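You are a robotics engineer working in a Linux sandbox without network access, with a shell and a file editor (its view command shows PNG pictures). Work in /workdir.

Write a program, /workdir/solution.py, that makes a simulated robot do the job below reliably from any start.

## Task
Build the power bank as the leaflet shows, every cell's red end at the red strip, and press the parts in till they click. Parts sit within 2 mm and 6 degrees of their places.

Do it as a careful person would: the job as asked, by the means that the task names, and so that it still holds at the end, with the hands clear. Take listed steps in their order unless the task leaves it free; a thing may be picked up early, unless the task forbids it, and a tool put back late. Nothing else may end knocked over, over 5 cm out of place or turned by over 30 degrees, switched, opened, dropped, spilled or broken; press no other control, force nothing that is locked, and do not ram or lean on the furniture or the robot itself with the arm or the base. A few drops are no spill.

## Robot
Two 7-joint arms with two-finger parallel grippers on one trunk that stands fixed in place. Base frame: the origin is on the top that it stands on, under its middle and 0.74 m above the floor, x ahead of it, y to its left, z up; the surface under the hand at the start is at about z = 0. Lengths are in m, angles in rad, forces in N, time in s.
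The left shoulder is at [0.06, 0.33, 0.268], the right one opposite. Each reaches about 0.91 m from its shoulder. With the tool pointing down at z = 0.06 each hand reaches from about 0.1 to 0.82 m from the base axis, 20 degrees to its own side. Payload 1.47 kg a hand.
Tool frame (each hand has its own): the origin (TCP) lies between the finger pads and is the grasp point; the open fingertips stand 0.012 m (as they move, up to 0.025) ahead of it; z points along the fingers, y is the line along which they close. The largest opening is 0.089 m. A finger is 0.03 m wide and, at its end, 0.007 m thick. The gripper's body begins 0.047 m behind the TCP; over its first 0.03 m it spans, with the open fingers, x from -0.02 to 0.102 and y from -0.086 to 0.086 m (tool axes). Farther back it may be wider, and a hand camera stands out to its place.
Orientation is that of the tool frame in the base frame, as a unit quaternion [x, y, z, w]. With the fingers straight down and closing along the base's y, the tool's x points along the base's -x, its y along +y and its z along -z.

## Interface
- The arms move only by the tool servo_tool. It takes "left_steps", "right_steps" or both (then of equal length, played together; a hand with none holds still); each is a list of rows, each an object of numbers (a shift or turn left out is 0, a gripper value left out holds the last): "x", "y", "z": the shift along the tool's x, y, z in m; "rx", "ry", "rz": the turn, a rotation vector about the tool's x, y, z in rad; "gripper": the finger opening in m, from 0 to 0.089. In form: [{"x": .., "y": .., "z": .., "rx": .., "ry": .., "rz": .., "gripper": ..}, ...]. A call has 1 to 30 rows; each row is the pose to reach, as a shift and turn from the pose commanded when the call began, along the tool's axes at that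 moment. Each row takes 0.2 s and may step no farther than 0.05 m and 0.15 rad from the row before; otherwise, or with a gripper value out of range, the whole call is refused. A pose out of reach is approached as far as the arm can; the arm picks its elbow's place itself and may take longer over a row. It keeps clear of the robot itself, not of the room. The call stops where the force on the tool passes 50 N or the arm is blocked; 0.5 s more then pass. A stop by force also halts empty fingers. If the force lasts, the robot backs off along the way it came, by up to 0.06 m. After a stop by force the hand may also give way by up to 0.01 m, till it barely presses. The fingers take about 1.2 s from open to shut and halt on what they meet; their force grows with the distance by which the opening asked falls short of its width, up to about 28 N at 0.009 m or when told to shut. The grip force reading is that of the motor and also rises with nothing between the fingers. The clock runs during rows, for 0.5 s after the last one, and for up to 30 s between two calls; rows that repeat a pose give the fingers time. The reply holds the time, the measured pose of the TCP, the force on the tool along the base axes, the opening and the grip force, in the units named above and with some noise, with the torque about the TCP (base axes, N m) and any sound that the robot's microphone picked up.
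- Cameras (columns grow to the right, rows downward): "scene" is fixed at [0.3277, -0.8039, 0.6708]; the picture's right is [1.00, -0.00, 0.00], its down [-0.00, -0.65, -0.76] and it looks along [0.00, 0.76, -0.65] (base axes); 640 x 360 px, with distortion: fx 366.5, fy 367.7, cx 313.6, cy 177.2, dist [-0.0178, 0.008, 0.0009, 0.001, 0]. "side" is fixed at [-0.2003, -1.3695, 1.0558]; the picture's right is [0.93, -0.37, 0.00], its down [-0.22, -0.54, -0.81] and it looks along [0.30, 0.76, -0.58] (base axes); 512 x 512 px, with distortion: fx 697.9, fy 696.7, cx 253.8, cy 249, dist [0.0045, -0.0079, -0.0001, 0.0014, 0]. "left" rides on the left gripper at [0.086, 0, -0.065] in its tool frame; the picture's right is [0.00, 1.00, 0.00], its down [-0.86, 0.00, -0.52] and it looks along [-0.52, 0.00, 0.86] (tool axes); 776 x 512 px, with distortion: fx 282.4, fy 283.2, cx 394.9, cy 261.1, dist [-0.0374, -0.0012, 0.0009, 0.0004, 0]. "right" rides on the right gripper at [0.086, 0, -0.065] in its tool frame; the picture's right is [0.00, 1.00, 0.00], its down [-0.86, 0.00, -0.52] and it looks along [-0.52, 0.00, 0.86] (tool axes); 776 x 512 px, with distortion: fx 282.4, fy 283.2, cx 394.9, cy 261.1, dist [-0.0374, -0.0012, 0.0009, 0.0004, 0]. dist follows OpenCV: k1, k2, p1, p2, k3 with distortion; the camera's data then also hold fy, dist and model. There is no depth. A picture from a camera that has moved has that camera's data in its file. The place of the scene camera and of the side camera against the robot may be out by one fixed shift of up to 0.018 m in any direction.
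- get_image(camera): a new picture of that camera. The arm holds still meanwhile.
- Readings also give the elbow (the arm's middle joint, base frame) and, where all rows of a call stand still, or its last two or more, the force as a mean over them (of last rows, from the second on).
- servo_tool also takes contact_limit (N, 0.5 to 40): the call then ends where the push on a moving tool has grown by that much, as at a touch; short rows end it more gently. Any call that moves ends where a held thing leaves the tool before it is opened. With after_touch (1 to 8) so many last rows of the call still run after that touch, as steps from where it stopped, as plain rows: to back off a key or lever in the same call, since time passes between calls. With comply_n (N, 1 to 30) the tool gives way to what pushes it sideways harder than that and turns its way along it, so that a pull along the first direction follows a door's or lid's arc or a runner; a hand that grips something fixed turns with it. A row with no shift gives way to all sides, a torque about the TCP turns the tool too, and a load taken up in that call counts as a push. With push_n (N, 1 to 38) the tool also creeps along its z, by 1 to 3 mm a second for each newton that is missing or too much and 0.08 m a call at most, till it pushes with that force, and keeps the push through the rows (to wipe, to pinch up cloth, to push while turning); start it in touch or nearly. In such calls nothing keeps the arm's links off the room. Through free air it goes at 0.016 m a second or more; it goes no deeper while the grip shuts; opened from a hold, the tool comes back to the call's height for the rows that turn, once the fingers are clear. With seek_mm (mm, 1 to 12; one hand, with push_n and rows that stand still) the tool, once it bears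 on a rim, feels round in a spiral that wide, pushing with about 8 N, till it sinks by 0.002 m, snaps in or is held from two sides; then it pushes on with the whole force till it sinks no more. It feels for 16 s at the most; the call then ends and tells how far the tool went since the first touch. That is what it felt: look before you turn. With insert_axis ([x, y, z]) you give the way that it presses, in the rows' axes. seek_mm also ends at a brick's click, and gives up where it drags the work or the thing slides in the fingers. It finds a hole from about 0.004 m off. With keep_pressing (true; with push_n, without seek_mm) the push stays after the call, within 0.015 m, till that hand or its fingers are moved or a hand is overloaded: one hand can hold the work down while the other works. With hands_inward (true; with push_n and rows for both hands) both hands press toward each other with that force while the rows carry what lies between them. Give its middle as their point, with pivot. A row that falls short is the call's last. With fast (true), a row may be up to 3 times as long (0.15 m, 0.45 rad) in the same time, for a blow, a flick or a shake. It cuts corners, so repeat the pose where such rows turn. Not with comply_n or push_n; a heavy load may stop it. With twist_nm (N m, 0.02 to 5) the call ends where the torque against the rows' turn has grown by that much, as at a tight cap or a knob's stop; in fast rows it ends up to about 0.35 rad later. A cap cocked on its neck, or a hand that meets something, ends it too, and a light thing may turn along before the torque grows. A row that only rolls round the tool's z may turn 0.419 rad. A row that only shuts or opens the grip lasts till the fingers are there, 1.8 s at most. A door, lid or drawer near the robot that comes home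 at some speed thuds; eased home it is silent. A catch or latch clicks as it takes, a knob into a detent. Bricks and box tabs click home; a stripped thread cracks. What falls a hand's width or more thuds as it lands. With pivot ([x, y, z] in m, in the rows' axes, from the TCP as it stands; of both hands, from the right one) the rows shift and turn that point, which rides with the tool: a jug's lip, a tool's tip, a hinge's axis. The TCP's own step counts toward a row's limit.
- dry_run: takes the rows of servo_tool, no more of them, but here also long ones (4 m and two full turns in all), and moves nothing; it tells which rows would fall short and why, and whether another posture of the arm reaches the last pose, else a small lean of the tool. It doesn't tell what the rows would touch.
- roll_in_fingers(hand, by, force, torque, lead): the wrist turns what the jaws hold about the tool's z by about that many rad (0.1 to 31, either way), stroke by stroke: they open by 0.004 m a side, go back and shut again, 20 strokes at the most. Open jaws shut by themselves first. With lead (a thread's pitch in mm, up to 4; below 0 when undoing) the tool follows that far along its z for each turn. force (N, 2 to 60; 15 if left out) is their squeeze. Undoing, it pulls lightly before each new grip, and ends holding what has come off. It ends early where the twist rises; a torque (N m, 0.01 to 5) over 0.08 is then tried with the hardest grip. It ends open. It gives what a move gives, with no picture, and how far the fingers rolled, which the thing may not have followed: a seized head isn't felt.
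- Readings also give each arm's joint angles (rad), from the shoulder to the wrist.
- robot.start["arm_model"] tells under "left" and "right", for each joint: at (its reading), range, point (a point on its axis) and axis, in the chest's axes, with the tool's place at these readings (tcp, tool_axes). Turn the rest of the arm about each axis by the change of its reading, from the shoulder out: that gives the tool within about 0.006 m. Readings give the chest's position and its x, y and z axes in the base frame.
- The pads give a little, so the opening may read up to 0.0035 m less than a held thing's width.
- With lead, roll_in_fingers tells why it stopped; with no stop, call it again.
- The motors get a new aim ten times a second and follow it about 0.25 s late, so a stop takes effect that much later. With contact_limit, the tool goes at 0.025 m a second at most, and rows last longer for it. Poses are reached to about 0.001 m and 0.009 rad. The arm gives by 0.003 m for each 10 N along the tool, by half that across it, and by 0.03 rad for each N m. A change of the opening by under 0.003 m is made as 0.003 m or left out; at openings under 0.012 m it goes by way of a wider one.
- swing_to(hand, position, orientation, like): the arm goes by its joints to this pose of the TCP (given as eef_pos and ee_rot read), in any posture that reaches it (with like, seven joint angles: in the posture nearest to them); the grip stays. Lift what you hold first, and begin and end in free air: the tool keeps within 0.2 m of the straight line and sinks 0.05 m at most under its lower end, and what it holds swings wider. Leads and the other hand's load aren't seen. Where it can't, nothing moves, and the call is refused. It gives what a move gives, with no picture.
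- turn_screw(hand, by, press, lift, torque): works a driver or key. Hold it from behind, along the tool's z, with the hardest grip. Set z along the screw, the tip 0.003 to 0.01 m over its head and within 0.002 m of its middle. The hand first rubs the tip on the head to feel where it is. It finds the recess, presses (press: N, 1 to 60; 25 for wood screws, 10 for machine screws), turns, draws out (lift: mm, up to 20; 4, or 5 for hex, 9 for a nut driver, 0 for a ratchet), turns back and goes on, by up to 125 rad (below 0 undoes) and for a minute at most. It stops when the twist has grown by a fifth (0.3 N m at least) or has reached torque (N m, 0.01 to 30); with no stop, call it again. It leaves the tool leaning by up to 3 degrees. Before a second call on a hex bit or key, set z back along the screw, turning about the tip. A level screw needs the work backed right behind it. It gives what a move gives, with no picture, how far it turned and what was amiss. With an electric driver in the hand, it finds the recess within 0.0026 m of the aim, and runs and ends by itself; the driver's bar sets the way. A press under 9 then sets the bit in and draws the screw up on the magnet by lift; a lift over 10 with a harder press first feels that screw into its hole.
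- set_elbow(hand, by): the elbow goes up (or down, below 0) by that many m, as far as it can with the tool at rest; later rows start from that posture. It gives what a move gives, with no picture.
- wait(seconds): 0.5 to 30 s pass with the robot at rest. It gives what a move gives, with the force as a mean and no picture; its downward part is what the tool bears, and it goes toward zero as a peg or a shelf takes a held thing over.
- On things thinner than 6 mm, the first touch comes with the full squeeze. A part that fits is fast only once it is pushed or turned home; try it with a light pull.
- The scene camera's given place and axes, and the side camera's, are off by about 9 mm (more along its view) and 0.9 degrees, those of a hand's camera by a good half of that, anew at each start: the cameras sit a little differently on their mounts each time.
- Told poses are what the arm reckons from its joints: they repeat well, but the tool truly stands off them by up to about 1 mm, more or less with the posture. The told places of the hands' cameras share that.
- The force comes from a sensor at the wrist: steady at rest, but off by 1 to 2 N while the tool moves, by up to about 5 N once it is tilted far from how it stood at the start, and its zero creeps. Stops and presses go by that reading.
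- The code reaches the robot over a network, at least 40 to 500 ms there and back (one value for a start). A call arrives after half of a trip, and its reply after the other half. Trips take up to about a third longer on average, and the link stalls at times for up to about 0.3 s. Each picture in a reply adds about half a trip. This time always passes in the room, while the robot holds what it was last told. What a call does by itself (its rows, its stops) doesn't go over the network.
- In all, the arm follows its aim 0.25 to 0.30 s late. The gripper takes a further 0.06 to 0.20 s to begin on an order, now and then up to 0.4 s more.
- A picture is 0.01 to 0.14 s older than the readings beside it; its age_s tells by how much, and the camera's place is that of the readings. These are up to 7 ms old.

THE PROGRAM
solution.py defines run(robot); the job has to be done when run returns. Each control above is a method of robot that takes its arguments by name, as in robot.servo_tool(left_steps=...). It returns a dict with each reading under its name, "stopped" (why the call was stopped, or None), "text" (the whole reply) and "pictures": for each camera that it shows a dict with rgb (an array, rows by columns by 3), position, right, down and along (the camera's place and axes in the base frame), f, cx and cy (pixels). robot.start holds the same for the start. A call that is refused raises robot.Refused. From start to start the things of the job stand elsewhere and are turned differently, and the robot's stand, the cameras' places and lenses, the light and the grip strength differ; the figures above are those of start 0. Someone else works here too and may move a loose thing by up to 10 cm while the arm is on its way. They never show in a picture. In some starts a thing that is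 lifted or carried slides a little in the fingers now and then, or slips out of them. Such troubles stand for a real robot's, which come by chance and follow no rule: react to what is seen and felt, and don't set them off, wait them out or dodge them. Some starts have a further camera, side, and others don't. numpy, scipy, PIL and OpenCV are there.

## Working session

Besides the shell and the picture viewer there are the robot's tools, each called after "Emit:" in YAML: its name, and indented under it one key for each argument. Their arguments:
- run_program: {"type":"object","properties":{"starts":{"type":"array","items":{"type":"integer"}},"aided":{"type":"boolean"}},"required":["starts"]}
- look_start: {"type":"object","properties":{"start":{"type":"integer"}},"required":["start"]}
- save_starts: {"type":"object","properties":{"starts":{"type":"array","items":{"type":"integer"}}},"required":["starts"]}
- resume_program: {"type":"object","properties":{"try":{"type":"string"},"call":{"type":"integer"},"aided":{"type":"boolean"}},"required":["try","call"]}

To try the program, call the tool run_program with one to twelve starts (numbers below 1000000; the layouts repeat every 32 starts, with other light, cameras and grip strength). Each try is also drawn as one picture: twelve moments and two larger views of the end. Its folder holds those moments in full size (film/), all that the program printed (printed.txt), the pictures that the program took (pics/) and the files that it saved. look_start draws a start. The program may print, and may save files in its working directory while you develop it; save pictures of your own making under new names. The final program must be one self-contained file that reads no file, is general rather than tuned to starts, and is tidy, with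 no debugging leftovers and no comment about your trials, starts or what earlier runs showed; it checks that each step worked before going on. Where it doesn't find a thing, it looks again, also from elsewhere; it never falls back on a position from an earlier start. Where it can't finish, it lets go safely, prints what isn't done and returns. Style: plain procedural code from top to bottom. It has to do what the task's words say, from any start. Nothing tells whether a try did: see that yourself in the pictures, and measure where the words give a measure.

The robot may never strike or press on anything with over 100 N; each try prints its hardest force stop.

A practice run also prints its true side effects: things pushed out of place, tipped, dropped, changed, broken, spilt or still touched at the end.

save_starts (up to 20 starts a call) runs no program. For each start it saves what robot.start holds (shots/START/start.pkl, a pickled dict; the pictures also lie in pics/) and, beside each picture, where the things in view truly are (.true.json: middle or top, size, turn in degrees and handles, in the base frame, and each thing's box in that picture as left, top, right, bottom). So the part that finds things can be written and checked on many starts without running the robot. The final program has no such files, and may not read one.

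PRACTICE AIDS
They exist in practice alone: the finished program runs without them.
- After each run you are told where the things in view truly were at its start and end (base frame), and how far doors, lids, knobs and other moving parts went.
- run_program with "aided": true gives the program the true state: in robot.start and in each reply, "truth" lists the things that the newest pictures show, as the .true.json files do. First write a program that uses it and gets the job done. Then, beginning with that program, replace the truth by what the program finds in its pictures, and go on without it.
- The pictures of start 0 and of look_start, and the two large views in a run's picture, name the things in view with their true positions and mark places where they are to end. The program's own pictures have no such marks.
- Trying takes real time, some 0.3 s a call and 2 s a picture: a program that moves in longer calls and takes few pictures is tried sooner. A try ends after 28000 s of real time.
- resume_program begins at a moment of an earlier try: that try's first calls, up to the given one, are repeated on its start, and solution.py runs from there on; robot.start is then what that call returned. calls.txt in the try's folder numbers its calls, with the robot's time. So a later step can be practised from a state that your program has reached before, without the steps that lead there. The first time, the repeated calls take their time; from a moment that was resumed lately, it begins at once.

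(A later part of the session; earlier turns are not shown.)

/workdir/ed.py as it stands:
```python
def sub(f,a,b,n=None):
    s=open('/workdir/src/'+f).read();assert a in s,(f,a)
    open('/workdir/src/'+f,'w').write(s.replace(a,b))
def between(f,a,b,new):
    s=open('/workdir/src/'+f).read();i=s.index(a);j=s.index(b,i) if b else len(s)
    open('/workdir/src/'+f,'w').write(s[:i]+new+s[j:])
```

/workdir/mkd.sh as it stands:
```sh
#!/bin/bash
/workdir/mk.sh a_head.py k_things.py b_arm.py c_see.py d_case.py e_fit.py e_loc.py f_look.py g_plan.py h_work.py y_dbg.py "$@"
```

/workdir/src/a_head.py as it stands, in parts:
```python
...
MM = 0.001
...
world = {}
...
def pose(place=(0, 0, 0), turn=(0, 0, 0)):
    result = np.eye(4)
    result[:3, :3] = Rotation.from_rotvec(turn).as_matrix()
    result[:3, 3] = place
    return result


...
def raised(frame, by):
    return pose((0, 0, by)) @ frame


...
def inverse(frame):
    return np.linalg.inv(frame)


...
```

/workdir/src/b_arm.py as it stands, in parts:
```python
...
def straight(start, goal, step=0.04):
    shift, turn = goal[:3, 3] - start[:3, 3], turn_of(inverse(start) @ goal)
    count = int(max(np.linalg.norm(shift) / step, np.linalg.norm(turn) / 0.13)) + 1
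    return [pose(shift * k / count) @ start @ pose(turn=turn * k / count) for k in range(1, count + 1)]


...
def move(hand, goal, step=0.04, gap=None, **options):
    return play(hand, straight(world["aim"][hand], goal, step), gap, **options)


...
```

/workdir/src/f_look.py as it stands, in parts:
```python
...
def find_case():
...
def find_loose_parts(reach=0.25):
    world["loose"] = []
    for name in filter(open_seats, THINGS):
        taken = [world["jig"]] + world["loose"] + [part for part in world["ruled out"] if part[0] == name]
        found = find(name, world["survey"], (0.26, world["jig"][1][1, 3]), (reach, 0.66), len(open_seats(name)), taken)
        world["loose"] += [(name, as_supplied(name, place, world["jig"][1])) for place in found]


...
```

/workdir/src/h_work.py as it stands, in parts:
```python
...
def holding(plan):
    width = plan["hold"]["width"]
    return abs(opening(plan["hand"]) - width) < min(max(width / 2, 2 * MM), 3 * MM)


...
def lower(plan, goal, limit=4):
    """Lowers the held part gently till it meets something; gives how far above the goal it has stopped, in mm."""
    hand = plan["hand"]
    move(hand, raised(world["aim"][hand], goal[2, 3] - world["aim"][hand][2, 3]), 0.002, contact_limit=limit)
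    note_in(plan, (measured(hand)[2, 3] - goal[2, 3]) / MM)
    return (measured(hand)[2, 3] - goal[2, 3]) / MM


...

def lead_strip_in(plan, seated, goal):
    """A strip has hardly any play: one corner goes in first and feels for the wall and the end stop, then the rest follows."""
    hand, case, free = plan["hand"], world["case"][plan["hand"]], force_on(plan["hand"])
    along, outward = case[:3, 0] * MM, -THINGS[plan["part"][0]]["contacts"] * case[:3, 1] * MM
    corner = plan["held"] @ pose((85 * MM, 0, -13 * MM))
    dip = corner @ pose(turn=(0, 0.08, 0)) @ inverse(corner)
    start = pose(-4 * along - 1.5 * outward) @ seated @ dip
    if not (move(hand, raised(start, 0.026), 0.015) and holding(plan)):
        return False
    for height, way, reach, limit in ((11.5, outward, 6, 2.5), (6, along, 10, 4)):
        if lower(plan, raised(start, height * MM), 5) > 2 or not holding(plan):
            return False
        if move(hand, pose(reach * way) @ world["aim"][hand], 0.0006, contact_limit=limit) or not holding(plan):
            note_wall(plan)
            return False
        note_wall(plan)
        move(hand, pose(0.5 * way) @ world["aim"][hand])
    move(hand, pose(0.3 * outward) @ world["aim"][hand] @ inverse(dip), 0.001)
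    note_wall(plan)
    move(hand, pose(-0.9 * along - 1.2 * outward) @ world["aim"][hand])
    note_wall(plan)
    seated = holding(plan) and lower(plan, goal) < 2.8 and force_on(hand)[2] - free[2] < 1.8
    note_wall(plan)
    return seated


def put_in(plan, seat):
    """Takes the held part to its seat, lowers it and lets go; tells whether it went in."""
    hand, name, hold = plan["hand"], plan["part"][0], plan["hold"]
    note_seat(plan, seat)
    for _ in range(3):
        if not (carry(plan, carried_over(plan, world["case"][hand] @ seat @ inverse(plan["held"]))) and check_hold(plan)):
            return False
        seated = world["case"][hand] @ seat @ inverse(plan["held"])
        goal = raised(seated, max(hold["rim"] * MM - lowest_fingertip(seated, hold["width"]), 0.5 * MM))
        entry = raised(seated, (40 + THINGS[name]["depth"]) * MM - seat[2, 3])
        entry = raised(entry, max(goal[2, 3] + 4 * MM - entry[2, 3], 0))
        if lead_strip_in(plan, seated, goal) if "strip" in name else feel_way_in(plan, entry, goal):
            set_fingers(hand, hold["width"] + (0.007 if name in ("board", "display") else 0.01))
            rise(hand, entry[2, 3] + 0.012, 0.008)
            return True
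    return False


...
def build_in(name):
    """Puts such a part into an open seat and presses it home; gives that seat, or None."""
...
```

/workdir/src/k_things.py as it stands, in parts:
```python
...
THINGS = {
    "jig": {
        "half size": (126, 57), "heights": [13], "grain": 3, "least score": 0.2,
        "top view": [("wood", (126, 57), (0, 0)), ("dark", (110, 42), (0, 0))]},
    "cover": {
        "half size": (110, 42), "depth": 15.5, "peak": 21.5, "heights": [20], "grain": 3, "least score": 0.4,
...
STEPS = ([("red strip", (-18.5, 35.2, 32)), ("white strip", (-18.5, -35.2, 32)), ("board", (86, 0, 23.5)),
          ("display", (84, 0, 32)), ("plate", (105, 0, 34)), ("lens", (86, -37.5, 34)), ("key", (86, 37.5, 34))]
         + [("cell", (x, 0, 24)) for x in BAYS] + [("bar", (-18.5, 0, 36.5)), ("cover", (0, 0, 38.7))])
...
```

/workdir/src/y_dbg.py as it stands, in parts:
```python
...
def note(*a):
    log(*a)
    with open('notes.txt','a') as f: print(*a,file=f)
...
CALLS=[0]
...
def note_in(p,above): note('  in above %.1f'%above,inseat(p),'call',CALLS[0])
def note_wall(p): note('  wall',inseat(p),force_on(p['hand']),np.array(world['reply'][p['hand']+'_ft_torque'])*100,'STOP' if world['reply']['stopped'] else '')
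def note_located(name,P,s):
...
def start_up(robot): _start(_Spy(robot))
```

View /workdir/v/m1.png

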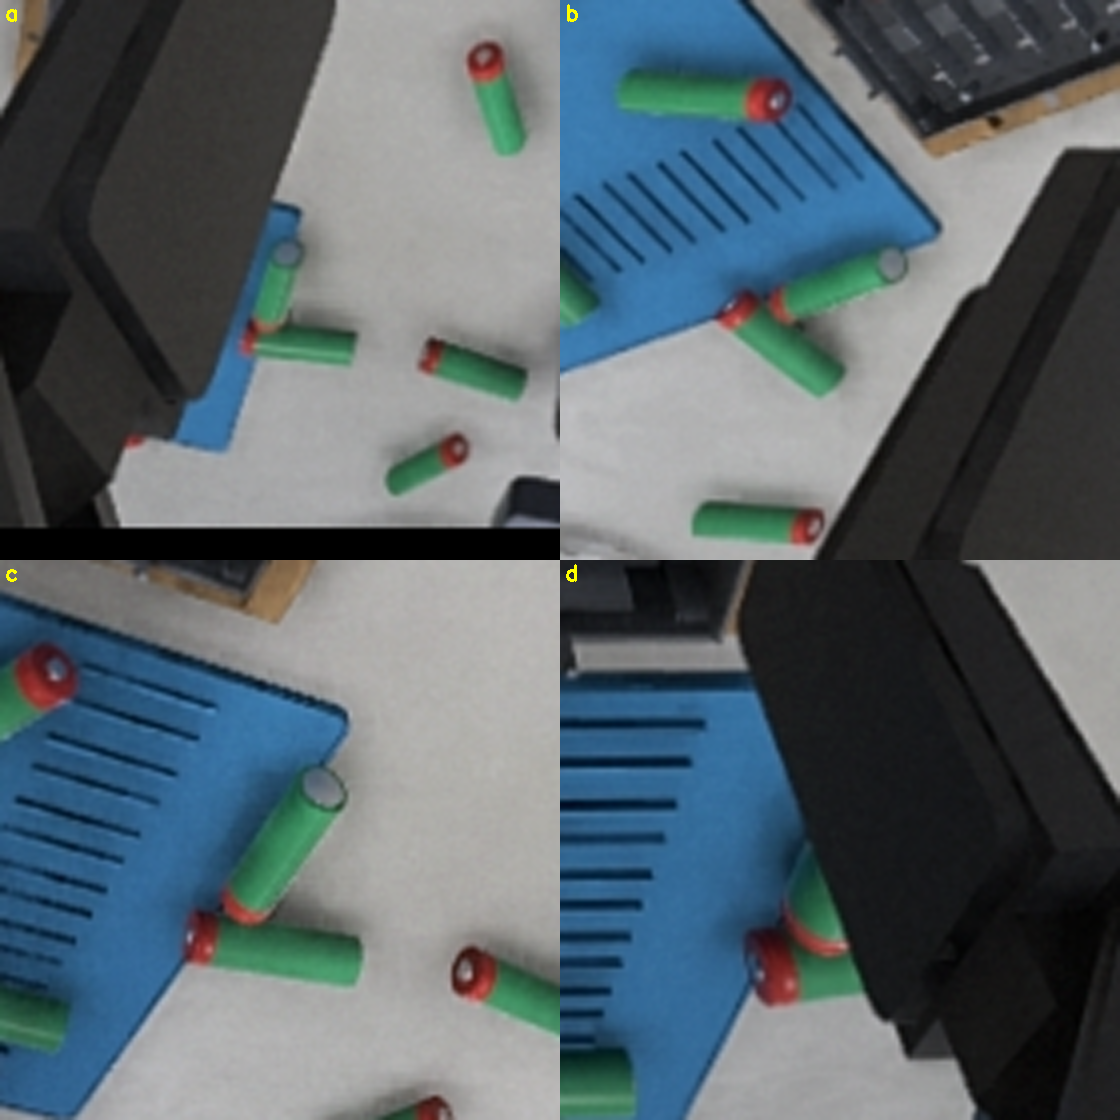

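```bash
cd /workdir && cat > e2.py <<'EOF'
from ed import *
between('h_work.py','def lead_strip_in','def put_in','''def lead_strip_in(plan, seated, goal):
    """A strip has hardly any play. One corner goes in first and feels for the wall and the slot's end;
    the strip is then laid level along the wall and drawn off it, till both ends drop into their pockets."""
    hand, case = plan["hand"], world["case"][plan["hand"]]
    along, outward = case[:3, 0] * MM, -THINGS[plan["part"][0]]["contacts"] * case[:3, 1] * MM
    tipping = lambda: world["reply"][hand + "_ft_torque"] @ case[:3, 1]
    corner = plan["held"] @ pose((85 * MM, 0, -13 * MM))
    dip = corner @ pose(turn=(0, 0.08, 0)) @ inverse(corner)
    start, free = pose(-4 * along - 1.5 * outward) @ seated @ dip, tipping()
    move(hand, raised(start, 0.026), 0.015)
    for height, way, reach, limit in ((seated[2, 3] + 11.5 * MM, outward, 7, 2.5), (goal[2, 3] + 0.5 * MM, along, 10, 4)):
        sunk = holding(plan) and lower(plan, raised(start, height - seated[2, 3]), 5) < 2
        if not sunk or move(hand, pose(reach * way) @ world["aim"][hand], 0.0006, contact_limit=limit):
            return False
        note_wall(plan)
    level = pose(0.8 * along) @ world["aim"][hand] @ inverse(dip)
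    poses = straight(world["aim"][hand], pose(0.7 * outward) @ level, 0.001)
    poses += [pose(-off * outward) @ level for off in np.arange(-0.4, 2.7, 0.3)]
    done = holding(plan) and play(hand, poses + [pose(-0.7 * along - 0.9 * outward) @ level] * 3)
    note_wall(plan)
    note("  tipping %.2f" % (tipping() - free))
    return done and holding(plan) and tipping() - free < 0.17


''')
sub('y_dbg.py',"np.array(world['reply'][p['hand']+'_ft_torque'])*100","np.array(world['reply'][p['hand']+'_ft_torque'])@world['case'][p['hand']][:3,:3]*100")
EOF
python3 e2.py
cat > src/t_x.py <<'EOF'
class Cap(Exception): pass
_play=play
def play(*a,**k):
    if world['reply']['clock']>CAP[0]: raise Cap()
    return _play(*a,**k)
CAP=[330]
def run(robot):
    start_up(robot);find_case();find_loose_parts()
    try:
        for name,_ in STEPS[:2]:
            seat=build_in(name)
            note('RESULT',name,seat is not None,'call',CALLS[0])
            if seat is None: break
            world['built'].append((name,seat))
    except Cap: note('CAP')
EOF
./mkd.sh t_x.py && python3 undef.py
```

```text
1689 ../solution.py
unused ['run']
```

Emit:
run_program:
  starts: [15,18,21,24,26,29]
  aided: true

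```text
start 15: the program ran to its end; ended at 336 s after 179 calls; force stops 0; side effects: none; picture: runs/034_start15/film.png
truly, at the start (base frame, m): red contact strip middle [0.461, 0.329, 0.013], turned -90.0 degrees; white contact strip middle [0.421, 0.329, 0.013], turned -90.0 degrees; orange port plate middle [0.195, -0.418, 0.014], turned -90.0 degrees; white torch lens middle [0.188, -0.313, 0.014], turned -90.0 degrees; purple key panel middle [0.188, -0.365, 0.014], turned -90.0 degrees; green round cell middle [0.188, 0.52, 0.009], turned 159.0 degrees; green round cell middle [0.277, 0.432, 0.013], turned -96.0 degrees; green round cell middle [0.348, 0.419, 0.013], turned 157.0 degrees; green round cell middle [0.303, 0.346, 0.014], turned -90.0 degrees; green round cell middle [0.21, 0.355, 0.011], turned 97.0 degrees; green round cell middle [0.27, 0.224, 0.013], turned -82.0 degrees; green round cell middle [0.166, 0.215, 0.009], turned 137.0 degrees; green round cell middle [0.392, 0.206, 0.013], turned -3.0 degrees; blue socket board middle [0.187, -0.208, 0.02], turned -90.0 degrees; charge display middle [0.187, -0.263, 0.014], turned -90.0 degrees; yellow cell bar middle [0.251, -0.307, 0.016], turned -90.0 degrees
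truly, at the end (base frame, m): red contact strip middle [0.208, 0.015, 0.009], turned 81.0 degrees; white contact strip middle [0.421, 0.329, 0.013], turned -90.0 degrees; orange port plate middle [0.195, -0.418, 0.014], turned -90.0 degrees; white torch lens middle [0.188, -0.313, 0.014], turned -90.0 degrees; purple key panel middle [0.188, -0.365, 0.014], turned -90.0 degrees; green round cell middle [0.188, 0.52, 0.009], turned 159.0 degrees; green round cell middle [0.277, 0.432, 0.013], turned -96.0 degrees; green round cell middle [0.348, 0.419, 0.013], turned 157.0 degrees; green round cell middle [0.303, 0.346, 0.014], turned -90.0 degrees; green round cell middle [0.21, 0.355, 0.011], turned 97.0 degrees; green round cell middle [0.27, 0.224, 0.013], turned -82.0 degrees; green round cell middle [0.166, 0.215, 0.009], turned 137.0 degrees; green round cell middle [0.392, 0.206, 0.013], turned -3.0 degrees; blue socket board middle [0.187, -0.208, 0.02], turned -90.0 degrees; charge display middle [0.187, -0.263, 0.014], turned -90.0 degrees; yellow cell bar middle [0.251, -0.307, 0.016], turned -90.0 degrees

start 18: the program ran to its end; ended at 332 s after 183 calls; force stops 0; side effects: none; picture: runs/034_start18/film.png
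truly, at the start (base frame, m): red contact strip middle [0.469, 0.157, 0.013], turned -96.0 degrees; white contact strip middle [0.43, 0.161, 0.013], turned -96.0 degrees; orange port plate middle [0.201, -0.534, 0.014], turned -87.0 degrees; white torch lens middle [0.188, -0.429, 0.014], turned -87.0 degrees; purple key panel middle [0.191, -0.481, 0.014], turned -87.0 degrees; green round cell middle [0.344, 0.371, 0.009], turned 126.0 degrees; green round cell middle [0.321, 0.258, 0.014], turned 84.0 degrees; green round cell middle [0.131, 0.184, 0.009], turned 121.0 degrees; green round cell middle [0.314, 0.19, 0.014], turned -96.0 degrees; green round cell middle [0.37, 0.171, 0.013], turned 2.0 degrees; green round cell middle [0.307, 0.123, 0.014], turned -96.0 degrees; green round cell middle [0.308, 0.04, 0.015], turned -18.0 degrees; green round cell middle [0.399, 0.015, 0.009], turned -96.0 degrees; blue socket board middle [0.182, -0.325, 0.02], turned -87.0 degrees; charge display middle [0.186, -0.38, 0.014], turned -87.0 degrees; yellow cell bar middle [0.251, -0.421, 0.016], turned -87.0 degrees
truly, at the end (base frame, m): red contact strip middle [0.355, -0.102, 0.024], turned -90.0 degrees; white contact strip middle [0.43, 0.161, 0.013], turned -96.0 degrees; orange port plate middle [0.201, -0.534, 0.014], turned -87.0 degrees; white torch lens middle [0.188, -0.429, 0.014], turned -87.0 degrees; purple key panel middle [0.191, -0.481, 0.014], turned -87.0 degrees; green round cell middle [0.344, 0.371, 0.009], turned 126.0 degrees; green round cell middle [0.321, 0.258, 0.014], turned 84.0 degrees; green round cell middle [0.131, 0.184, 0.009], turned 121.0 degrees; green round cell middle [0.314, 0.19, 0.014], turned -96.0 degrees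; green round cell middle [0.37, 0.171, 0.013], turned 2.0 degrees; green round cell middle [0.307, 0.123, 0.014], turned -96.0 degrees; green round cell middle [0.308, 0.04, 0.015], turned -18.0 degrees; green round cell middle [0.399, 0.015, 0.009], turned -96.0 degrees; blue socket board middle [0.182, -0.325, 0.02], turned -87.0 degrees; charge display middle [0.186, -0.38, 0.014], turned -87.0 degrees; yellow cell bar middle [0.251, -0.421, 0.016], turned -87.0 degrees

start 21: the program ran to its end; ended at 331 s after 175 calls; force stops 0; side effects: pb plus is still touched; picture: runs/034_start21/film.png
truly, at the start (base frame, m): red contact strip middle [0.443, 0.08, 0.013], turned -90.0 degrees; white contact strip middle [0.403, 0.08, 0.013], turned -90.0 degrees; orange port plate middle [0.233, -0.643, 0.014], turned -100.0 degrees; white torch lens middle [0.243, -0.538, 0.014], turned -100.0 degrees; purple key panel middle [0.235, -0.59, 0.014], turned -100.0 degrees; green round cell middle [0.099, 0.171, 0.009], turned 151.0 degrees; green round cell middle [0.18, 0.264, 0.009], turned -2.0 degrees; green round cell middle [0.285, 0.131, 0.014], turned -90.0 degrees; green round cell middle [0.356, 0.128, 0.013], turned -169.0 degrees; green round cell middle [0.285, 0.063, 0.014], turned 90.0 degrees; green round cell middle [0.285, 0.029, 0.014], turned -90.0 degrees; green round cell middle [0.147, 0.016, 0.009], turned -168.0 degrees; green round cell middle [0.285, -0.039, 0.014], turned -90.0 degrees; blue socket board middle [0.261, -0.435, 0.02], turned -100.0 degrees; charge display middle [0.252, -0.489, 0.014], turned -100.0 degrees; yellow cell bar middle [0.306, -0.544, 0.016], turned -100.0 degrees
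truly, at the end (base frame, m): red contact strip middle [0.353, -0.198, 0.043], turned -90.0 degrees; white contact strip middle [0.403, 0.08, 0.013], turned -90.0 degrees; orange port plate middle [0.233, -0.643, 0.014], turned -100.0 degrees; white torch lens middle [0.243, -0.538, 0.014], turned -100.0 degrees; purple key panel middle [0.235, -0.59, 0.014], turned -100.0 degrees; green round cell middle [0.099, 0.171, 0.009], turned 151.0 degrees; green round cell middle [0.18, 0.264, 0.009], turned -2.0 degrees; green round cell middle [0.285, 0.131, 0.014], turned -90.0 degrees; green round cell middle [0.354, 0.128, 0.013], turned -169.0 degrees; green round cell middle [0.285, 0.063, 0.014], turned 90.0 degrees; green round cell middle [0.285, 0.029, 0.014], turned -90.0 degrees; green round cell middle [0.147, 0.016, 0.009], turned -168.0 degrees; green round cell middle [0.285, -0.039, 0.014], turned -90.0 degrees; blue socket board middle [0.261, -0.435, 0.02], turned -100.0 degrees; charge display middle [0.252, -0.489, 0.014], turned -100.0 degrees; yellow cell bar middle [0.306, -0.544, 0.016], turned -100.0 degrees

start 24: the program ran to its end; ended at 288 s after 181 calls; force stops 0; side effects: pb minus is still touched; picture: runs/034_start24/film.png
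truly, at the start (base frame, m): red contact strip middle [0.493, 0.593, 0.013], turned -97.0 degrees; white contact strip middle [0.454, 0.597, 0.013], turned -97.0 degrees; orange port plate middle [0.148, -0.124, 0.014], turned -106.0 degrees; white torch lens middle [0.17, -0.021, 0.014], turned -106.0 degrees; purple key panel middle [0.156, -0.071, 0.014], turned -106.0 degrees; green round cell middle [0.35, 0.729, 0.014], turned -97.0 degrees; green round cell middle [0.254, 0.729, 0.011], turned 60.0 degrees; green round cell middle [0.33, 0.68, 0.014], turned -106.0 degrees; green round cell middle [0.348, 0.592, 0.013], turned 84.0 degrees; green round cell middle [0.199, 0.593, 0.009], turned -12.0 degrees; green round cell middle [0.33, 0.56, 0.014], turned -97.0 degrees; green round cell middle [0.117, 0.443, 0.009], turned 75.0 degrees; green round cell middle [0.202, 0.328, 0.009], turned -102.0 degrees; blue socket board middle [0.199, 0.079, 0.02], turned -106.0 degrees; charge display middle [0.184, 0.027, 0.014], turned -106.0 degrees; yellow cell bar middle [0.232, -0.034, 0.016], turned -106.0 degrees
truly, at the end (base frame, m): red contact strip middle [0.355, 0.298, 0.024], turned -90.0 degrees; white contact strip middle [0.284, 0.297, 0.031], turned -90.0 degrees; orange port plate middle [0.148, -0.124, 0.014], turned -106.0 degrees; white torch lens middle [0.17, -0.021, 0.014], turned -106.0 degrees; purple key panel middle [0.156, -0.071, 0.014], turned -106.0 degrees; green round cell middle [0.35, 0.729, 0.014], turned -97.0 degrees; green round cell middle [0.253, 0.728, 0.011], turned 60.0 degrees; green round cell middle [0.33, 0.68, 0.014], turned -106.0 degrees; green round cell middle [0.348, 0.592, 0.013], turned 84.0 degrees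; green round cell middle [0.199, 0.593, 0.009], turned -12.0 degrees; green round cell middle [0.331, 0.56, 0.014], turned -97.0 degrees; green round cell middle [0.117, 0.443, 0.009], turned 75.0 degrees; green round cell middle [0.202, 0.328, 0.009], turned -102.0 degrees; blue socket board middle [0.199, 0.079, 0.02], turned -106.0 degrees; charge display middle [0.184, 0.027, 0.014], turned -106.0 degrees; yellow cell bar middle [0.232, -0.034, 0.016], turned -106.0 degrees

start 26: the program ran to its end; ended at 301 s after 161 calls; force stops 0; side effects: none; picture: runs/034_start26/film.png
truly, at the start (base frame, m): red contact strip middle [0.439, 0.277, 0.013], turned -90.0 degrees; white contact strip middle [0.399, 0.277, 0.013], turned -90.0 degrees; orange port plate middle [0.178, -0.401, 0.014], turned -100.0 degrees; white torch lens middle [0.189, -0.297, 0.014], turned -100.0 degrees; purple key panel middle [0.18, -0.348, 0.014], turned -100.0 degrees; green round cell middle [0.362, 0.499, 0.009], turned 72.0 degrees; green round cell middle [0.278, 0.397, 0.016], turned -48.0 degrees; green round cell middle [0.281, 0.328, 0.014], turned -90.0 degrees; green round cell middle [0.191, 0.343, 0.011], turned 81.0 degrees; green round cell middle [0.286, 0.277, 0.013], turned -88.0 degrees; green round cell middle [0.221, 0.218, 0.013], turned -3.0 degrees; green round cell middle [0.281, 0.192, 0.014], turned 90.0 degrees; green round cell middle [0.281, 0.158, 0.014], turned -90.0 degrees; blue socket board middle [0.207, -0.193, 0.02], turned -100.0 degrees; charge display middle [0.198, -0.247, 0.014], turned -100.0 degrees; yellow cell bar middle [0.252, -0.303, 0.016], turned -100.0 degrees
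truly, at the end (base frame, m): red contact strip middle [0.355, -0.002, 0.024], turned -90.0 degrees; white contact strip middle [0.285, -0.002, 0.024], turned -90.0 degrees; orange port plate middle [0.178, -0.401, 0.014], turned -100.0 degrees; white torch lens middle [0.189, -0.297, 0.014], turned -100.0 degrees; purple key panel middle [0.18, -0.348, 0.014], turned -100.0 degrees; green round cell middle [0.362, 0.499, 0.009], turned 72.0 degrees; green round cell middle [0.278, 0.397, 0.016], turned -47.0 degrees; green round cell middle [0.281, 0.328, 0.014], turned -90.0 degrees; green round cell middle [0.191, 0.343, 0.011], turned 81.0 degrees; green round cell middle [0.286, 0.277, 0.013], turned -88.0 degrees; green round cell middle [0.221, 0.218, 0.013], turned -3.0 degrees; green round cell middle [0.281, 0.192, 0.014], turned 90.0 degrees; green round cell middle [0.281, 0.158, 0.014], turned -90.0 degrees; blue socket board middle [0.207, -0.193, 0.02], turned -100.0 degrees; charge display middle [0.198, -0.247, 0.014], turned -100.0 degrees; yellow cell bar middle [0.252, -0.303, 0.016], turned -100.0 degrees

start 29: the program ran to its end; ended at 247 s after 147 calls; force stops 0; side effects: none; picture: runs/034_start29/film.png
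truly, at the start (base frame, m): red contact strip middle [0.47, 0.075, 0.013], turned -89.0 degrees; white contact strip middle [0.43, 0.074, 0.013], turned -89.0 degrees; orange port plate middle [0.208, -0.607, 0.014], turned -107.0 degrees; white torch lens middle [0.232, -0.504, 0.014], turned -107.0 degrees; purple key panel middle [0.217, -0.554, 0.014], turned -107.0 degrees; green round cell middle [0.225, 0.319, 0.009], turned -120.0 degrees; green round cell middle [0.112, 0.179, 0.009], turned -101.0 degrees; green round cell middle [0.098, 0.096, 0.009], turned -179.0 degrees; green round cell middle [0.312, 0.088, 0.014], turned -89.0 degrees; green round cell middle [0.313, 0.054, 0.014], turned 91.0 degrees; green round cell middle [0.314, 0.02, 0.014], turned -89.0 degrees; green round cell middle [0.186, -0.061, 0.009], turned -108.0 degrees; green round cell middle [0.288, -0.04, 0.015], turned -28.0 degrees; blue socket board middle [0.262, -0.404, 0.02], turned -107.0 degrees; charge display middle [0.246, -0.457, 0.014], turned -107.0 degrees; yellow cell bar middle [0.293, -0.518, 0.016], turned -107.0 degrees
truly, at the end (base frame, m): red contact strip middle [0.355, -0.202, 0.024], turned -90.0 degrees; white contact strip middle [0.285, -0.202, 0.024], turned -90.0 degrees; orange port plate middle [0.208, -0.607, 0.014], turned -107.0 degrees; white torch lens middle [0.232, -0.504, 0.014], turned -107.0 degrees; purple key panel middle [0.217, -0.554, 0.014], turned -107.0 degrees; green round cell middle [0.225, 0.319, 0.009], turned -120.0 degrees; green round cell middle [0.112, 0.179, 0.009], turned -101.0 degrees; green round cell middle [0.098, 0.096, 0.009], turned -179.0 degrees; green round cell middle [0.312, 0.088, 0.014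], turned -89.0 degrees; green round cell middle [0.313, 0.054, 0.014], turned 91.0 degrees; green round cell middle [0.314, 0.02, 0.014], turned -89.0 degrees; green round cell middle [0.186, -0.061, 0.009], turned -108.0 degrees; green round cell middle [0.288, -0.04, 0.015], turned -28.0 degrees; blue socket board middle [0.262, -0.404, 0.02], turned -107.0 degrees; charge display middle [0.246, -0.457, 0.014], turned -107.0 degrees; yellow cell bar middle [0.293, -0.518, 0.016], turned -107.0 degrees
```

```bash
cd /workdir; for d in runs/034_*; do echo == $d; grep -v "^  close\|short\|^case\|^  case\|^plan\|in above\|push" $d/notes.txt | cut -c1-130 | head -30; done
```

```text
== runs/034_start15
  held [ 0.   0.   0.8 -0.  -0.3  0. ] s1.00 op 4.0 true [-0.7 -0.7  1.1] 0 tilt 1
  wall [-2.4  0.8 18.  -0.1] [-1.4  0.   0. ] [-5. -1. -7.] STOP
  wall [ 1.2  0.8 12.4 -0.1] [-0.6  1.1  0.3] [-1. -2. -2.] STOP
  wall [ 0.3  0.6  8.2 -0.2] [-1.4  1.5  4.4] [-3.9 38.   5. ] 
  tipping 0.46
  held [ 0.5 -0.  -0.5  0.   0.9  0. ] s1.00 op 4.0 true [-0.4 -0.6  0.3] -0 tilt 1
  wall [-2.3  0.6 17.9 -0.2] [-1.3  0.  -0.1] [-3. -1. -6.] STOP
  wall [ 0.8  0.6 12.7 -0.1] [-1.5  0.8  0.2] [ 0.  0. -1.] STOP
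  wall [ 0.3  0.3  7.7 -0. ] [-2.   1.3  4.5] [-6. 36.  5.] 
  tipping 0.38
  held [ 0.3 -0.1 -0.3  0.   0.6  0.1] s0.95 op 4.0 true [-0.9 -0.4  0.3] -0 tilt 1
  wall [-3.1  0.8 17.7 -0.1] [-1.5  0.4 -0.1] [-4. -3. -7.] STOP
  wall [ 1.   0.4 11.4 -0.1] [-1.3  0.8  0. ] [-4. -2. -2.] STOP
  wall [0.3 0.2 7.2 0.2] [-2.1  0.8  4.7] [-1.9 36.  -1. ] 
  tipping 0.39
  set down [207.8  15.5  36. ]
  look round placed [207.6  15.2  53.1]
  located red strip s0.88 [207.7  14.    9.3] yaw -99 tilt 179 ('true', array([208.,  15.,   9.]), 81.0, 0) view 28
CAP
== runs/034_start18
  held [ 0.3  0.8 -0.1 -0.   0.1 -0.1] s1.00 op 4.1 true [-1.1  0.5  1. ] -0 tilt 1
  wall [-2.5  1.5 18.5 -0.2] [-0.8  0.1  0.1] [-17.  -2. -11.] STOP
  wall [ 1.4  1.1 11.7 -0.1] [ 0.   0.9 -0.1] [-11.   0.  -4.] STOP
  wall [ 0.6  0.9  7.8 -0.1] [-2.   2.5  5.4] [-17.  37.   1.] 
  tipping 0.38
  held [ 0.2 -0.3  0.2  0.   0.2  0.2] s1.00 op 4.1 true [-0.8 -0.5  1.3] 0 tilt 1
  wall [-2.8  1.1 18.4 -0.1] [-0.8  0.  -0.1] [-13.  -5.  -7.] STOP
  wall [ 1.5  0.9 11.7  0.1] [ 0.   0.9 -0.1] [-12.  -1.  -2.] STOP
  wall [ 1.   0.6  7.7 -0. ] [-1.3  1.5  3.7] [-9. 30.  4.] 
  tipping 0.34
  held [-0.1  0.4 -0.  -0.   0.1  0. ] s1.00 op 4.1 true [-1.8  0.4  0.6] 0 tilt 1
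  wall [-2.6  1.3 17.9 -0.3] [-0.3 -0.3  0. ] [-8.  0. -3.] STOP
  wall [ 1.4  0.5 12.4  0.1] [-0.2  0.7 -0.1] [-7.  2. -4.] STOP
  wall [0.7 0.6 7.4 0. ] [-1.5  1.5  3.9] [-12.  33.   3.] 
  tipping 0.34
  set down [ 424.  -133.    35.8]
  look round placed [ 424.1 -133.1   51.8]
  located red strip s0.82 [ 425.5 -132.9    9.7] yaw -91 tilt 174 ('true', array([ 425., -133.,    9.]), -90.0, 0) view 28
  held [ 0.1 -0.1 -0.9  0.   0.7  0.1] s1.00 op 4.1 true [-0.8 -0.8 -1.4] 0 tilt 1
  wall [-2.9  1.4 18.1 -0.2] [-1.   0.4  0.3] [-11.   -6.1  -8. ] STOP
  wall [ 1.4  1.  11.5  0. ] [0.2 1.2 0.3] [-7.  1.  1.] STOP
  wall [ 0.2 -0.1  4.1  0.1] [ 0.9 -0.5  0. ] [ 2. -4.  5.] 
  tipping -0.02
  press red strip True proud 0.0
  after true [-0.  -0.6  0.5] 0 tilt 0
RESULT red strip True call 171
CAP
== runs/034_start21
  held [-0.4  0.5  0.5 -0.  -0.2  0.1] s0.92 op 4.1 true [-0.6 -0.6 -0.1] -0 tilt 1
  wall [-2.6  1.3 17.8 -0.1] [-1.5 -0.3 -0.1] [-2.  3. -8.] STOP
  wall [ 1.3  1.1 13.1 -0.1] [-0.9  0.5  0.1] [ 1.  6. -6.] STOP
  wall [-0.1  1.2  8.6 -0.1] [-1.9 -3.1  5.4] [-3.9 38.   5. ] 
  tipping 0.35
  held [ 0.2 -0.   0.4  0.   0.3  0. ] s1.00 op 4.1 true [ 0.2 -0.4 -0. ] 0 tilt 1
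  wall [-2.5  1.1 18.2  0. ] [-1.  -0.1 -0.2] [ 1.  6. -5.] STOP
  wall [ 1.3  0.8 13.7  0. ] [-0.6  0.4 -0.1] [-1.  8. -4.] STOP
  wall [0.5 0.8 8.6 0. ] [-2.  -3.2  5.6] [-3.9 44.   5. ] 
  tipping 0.39
  held [ 0.1 -0.1  0.3  0.   0.2 -0.1] s1.00 op 4.1 true [-0.5 -0.5 -1. ] -0 tilt 1
  wall [-2.   1.  17.7 -0.1] [-1.4 -0.5  0.3] [-2.  6. -3.] STOP
  wall [ 1.5  0.5 14.   0. ] [-0.7  0.7 -0.2] [0. 8. 0.] STOP
  wall [ 0.5  0.5  8.8 -0. ] [-4.  -2.1  6.6] [-7. 46.  3.] 
  tipping 0.44
  set down [ 424.  -232.7   34.3]
  look round placed [ 424.1 -232.    55.1]
  located red strip s0.83 [ 425.2 -232.3    9.8] yaw -90 tilt 177 ('true', array([ 424., -232.,    9.]), -90.0, 0) view 28
  held [-0.6  0.8  0.  -0.   0.1  0.1] s0.96 op 4.1 true [-0.9 -0.1  0.6] -0 tilt 0
  wall [-2.6  1.3 17.5 -0.4] [-1.6 -0.3  0. ] [-1.  6. -8.] STOP
  wall [ 0.3  1.  12.9 -0.2] [-1.4  0.2 -0.1] [-1. 10.  0.] STOP
  wall [-0.6  0.9  8.  -0. ] [-3.2 -2.   5.3] [-7. 45.  5.] 
  tipping 0.40
  held [ 0.3  0.1 -0.1 -0.   0.3  0.1] s1.00 op 4.1 true [-0.3 -0.8  0.5] 0 tilt 1
  wall [-2.5  0.8 18.1  0. ] [-0.9 -0.2 -0.2] [-3.  3. -6.] STOP
  wall [ 0.8  0.4 12.8  0. ] [-1.2  0.5 -0.2] [ 0.  6. -3.] STOP
  wall [-0.3  0.6  7.6  0.1] [-2.4 -0.9  4.8] [-1.9 36.   1. ] 
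  tipping 0.34
  held [ 0.9  0.2 -0.  -0.   0.4 -0. ] s1.00 op 4.1 true [-0.1 -0.2  1.4] -0 tilt 1
CAP
== runs/034_start24
  held [-0.4 -0.5 -0.2  0.  -0.1  0.1] s0.95 op 4.0 true [0.9 0.3 0.2] -0 tilt 0
  wall [-2.6  1.1 17.9 -0.4] [-0.7  0.1  0.1] [-2. -4. -4.] STOP
  wall [ 0.8  0.9 11.2 -0. ] [-1.1  1.   0.5] [-3. -1. -9.] STOP
  wall [ 0.   0.8  7.4 -0.1] [-2.9 -2.3  6.9] [-6.9 29.  -1. ] 
  tipping 0.33
  held [ 0.4  0.1  0.4 -0.   0.3  0.1] s0.88 op 4.0 true [0.6 0.5 0.4] -0 tilt 1
  wall [-2.9  1.3 18.1  0. ] [-0.9  0.3  0.1] [-3. -5. -5.] STOP
  wall [ 1.5  1.  12.5  0. ] [-1.3  1.2  0.4] [ 1. -6. -3.] STOP
  wall [0.5 0.9 8.1 0.1] [-2.1 -0.2  5.3] [-8.9 39.   6. ] 
  tipping 0.42
  held [ 0.2 -0.2  0.3  0.   0.2  0.1] s0.94 op 4.0 true [0.4 0.1 0. ] -0 tilt 1
  wall [-2.9  0.7 17.7  0. ] [-1.3 -0.1  0. ] [ 1. -0. -4.] STOP
  wall [ 1.1  0.6 12.6  0.1] [-0.2  0.8 -0.2] [-1.  2. -2.] STOP
  wall [ 0.3 -0.4  5.9  0.1] [-0.2 -0.3 -0.3] [ 1. -1.  0.] 
  tipping 0.04
  press red strip True proud -0.3
  after true [ 0.7 -0.2  0.5] -0 tilt 0
RESULT red strip True call 125
  held [-0.4 -0.4 -0.2  0.  -0.2 -0. ] s0.80 op 4.0 true [ 0.7 -0.3 -1. ] 0 tilt 1
  wall [-2.9 -1.2 18.4 -0.1] [ 0.8  0.5 -0.4] [ 2. -7.  4.] STOP
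  wall [ 0.8 -1.3 11.9 -0.1] [0.3 0.6 0.2] [-0. -2. -2.] STOP
  wall [ 0.3 -1.5  8.7 -0.1] [ 3.1  0.1 -0.1] [13.  1.  0.] 
  tipping 0.02
  held [-0.8  0.2 -0.3 -0.  -0.2  0.1] s0.88 op 4.0 true [ 1.2  0.2 -0.7] 0 tilt 2
  wall [-2.  -1.2 17.7  0.1] [1.  0.2 0.2] [-1. -5.  3.] STOP
  wall [ 0.4 -1.1 11.6 -0. ] [0.5 0.8 0.2] [ 2.  2. -1.] STOP
  wall [-0.5 -1.2  8.5 -0. ] [4.6 2.  1.2] [17.  -0.1  2. ] 
  tipping -0.01
  held [-0.1  0.2 -0.  -0.  -0.  -0. ] s1.00 op 4.0 true [ 1.7  0.6 -0.8] -0 tilt 4
  wall [-1.9 -2.  17.8  0.1] [ 1.1 -0.4 -0.5] [ 8. -0.  6.] STOP
== runs/034_start26
  held [ 0.7 -0.2  0.4  0.   0.3  0.2] s0.82 op 4.0 true [0.  0.4 0.9] 0 tilt 1
  wall [-2.9  1.8 18.1 -0.4] [-1.2 -0.8 -0.8] [ 1. 11. -6.] STOP
  wall [ 1.8  1.1 12.6  0. ] [-0.9 -0.3 -0.6] [-9. 10. -4.] STOP
  wall [1.  1.1 8.3 0. ] [-1.9  0.3  3.9] [-3.9 42.   7. ] 
  tipping 0.35
  held [-0.4  0.1  0.1 -0.   0.   0.1] s0.94 op 4.0 true [-1.6  0.3  1.1] -0 tilt 1
  wall [-2.2  1.4 17.2 -0.1] [-0.7 -0.1 -0.3] [-4.  3. -3.] STOP
  wall [ 2.5  1.  12.9 -0.1] [-0.1  0.3 -0.4] [-13.  11.   2.] STOP
  wall [1.4 0.4 6.1 0. ] [ 0.6  0.4 -0.3] [0. 9. 4.] 
  tipping 0.03
  press red strip True proud -0.3
  after true [ 0.1 -0.1  0.5] -0 tilt 0
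RESULT red strip True call 117
  held [-0.3 -0.4  0.4  0.   0.1  0.1] s0.88 op 4.0 true [-0.8 -0.3  0.5] 0 tilt 1
  wall [-3.4 -0.8 18.2  0.2] [ 1.6 -0.3 -0.1] [4. 6. 8.] STOP
  wall [ 0.8 -0.7 12.2  0. ] [ 1.1 -0.3 -0.5] [ 3. 17.  5.] STOP
  wall [ 0.1 -0.1  7.9 -0.1] [0.3 0.6 4.4] [-6. 48.  3.] 
  tipping 0.39
  held [ 0.4 -0.2  0.3  0.   0.1  0. ] s0.89 op 4.0 true [-0.4  0.2  0.6] 0 tilt 1
  wall [-2.6 -0.8 18.7 -0. ] [ 1.4 -0.3  0. ] [ 7.  4. 11.] STOP
  wall [ 1.  -0.7 11.8 -0. ] [ 1.2  0.2 -0.7] [ 3.  9. 11.] STOP
  wall [-0.3  0.1  5.4 -0.1] [ 0.1 -0.7 -0.4] [0. 7. 0.] 
  tipping 0.02
  press white strip True proud -0.2
  after true [-0.4  0.3  0.5] -0 tilt 0
RESULT white strip True call 161
== runs/034_start29
  held [-0.6 -0.3  0.8  0.   0.1 -0.1] s1.00 op 3.9 true [-0.3 -0.1  2. ] 0 tilt 1
  wall [-2.8  1.1 17.7 -0.3] [-0.8 -0.1 -0.2] [-3. -0. -5.] STOP
  wall [ 2.3  0.8 13.3 -0.2] [-1.1  0.6 -0.2] [-4.  6. -1.] STOP
  wall [ 0.9  0.3  6.4 -0.1] [-0.1 -0.1 -0.3] [ 1.  0. -1.] 
  tipping 0.01
  press red strip True proud 0.1
  after true [ 0.5 -0.3  0.5] 0 tilt 0
RESULT red strip True call 111
  held [-0.2 -0.2  0.6  0.   0.1 -0.1] s1.00 op 3.9 true [-0.7  0.1  0.9] 0 tilt 2
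  wall [-3.1 -1.3 18.5  0.2] [ 0.5 -0.3 -0.2] [5. 5. 3.] STOP
  wall [ 1.5 -0.9 12.3  0.2] [ 0.8  1.2 -0.1] [ 3.  6. -3.] STOP
  wall [ 0.5 -0.3  4.9 -0. ] [1. 0. 0.] [ 4. -1.  0.] 
  tipping 0.00
  press white strip True proud -0.1
  after true [0.5 0.3 0.5] 0 tilt 0
RESULT white strip True call 147
```

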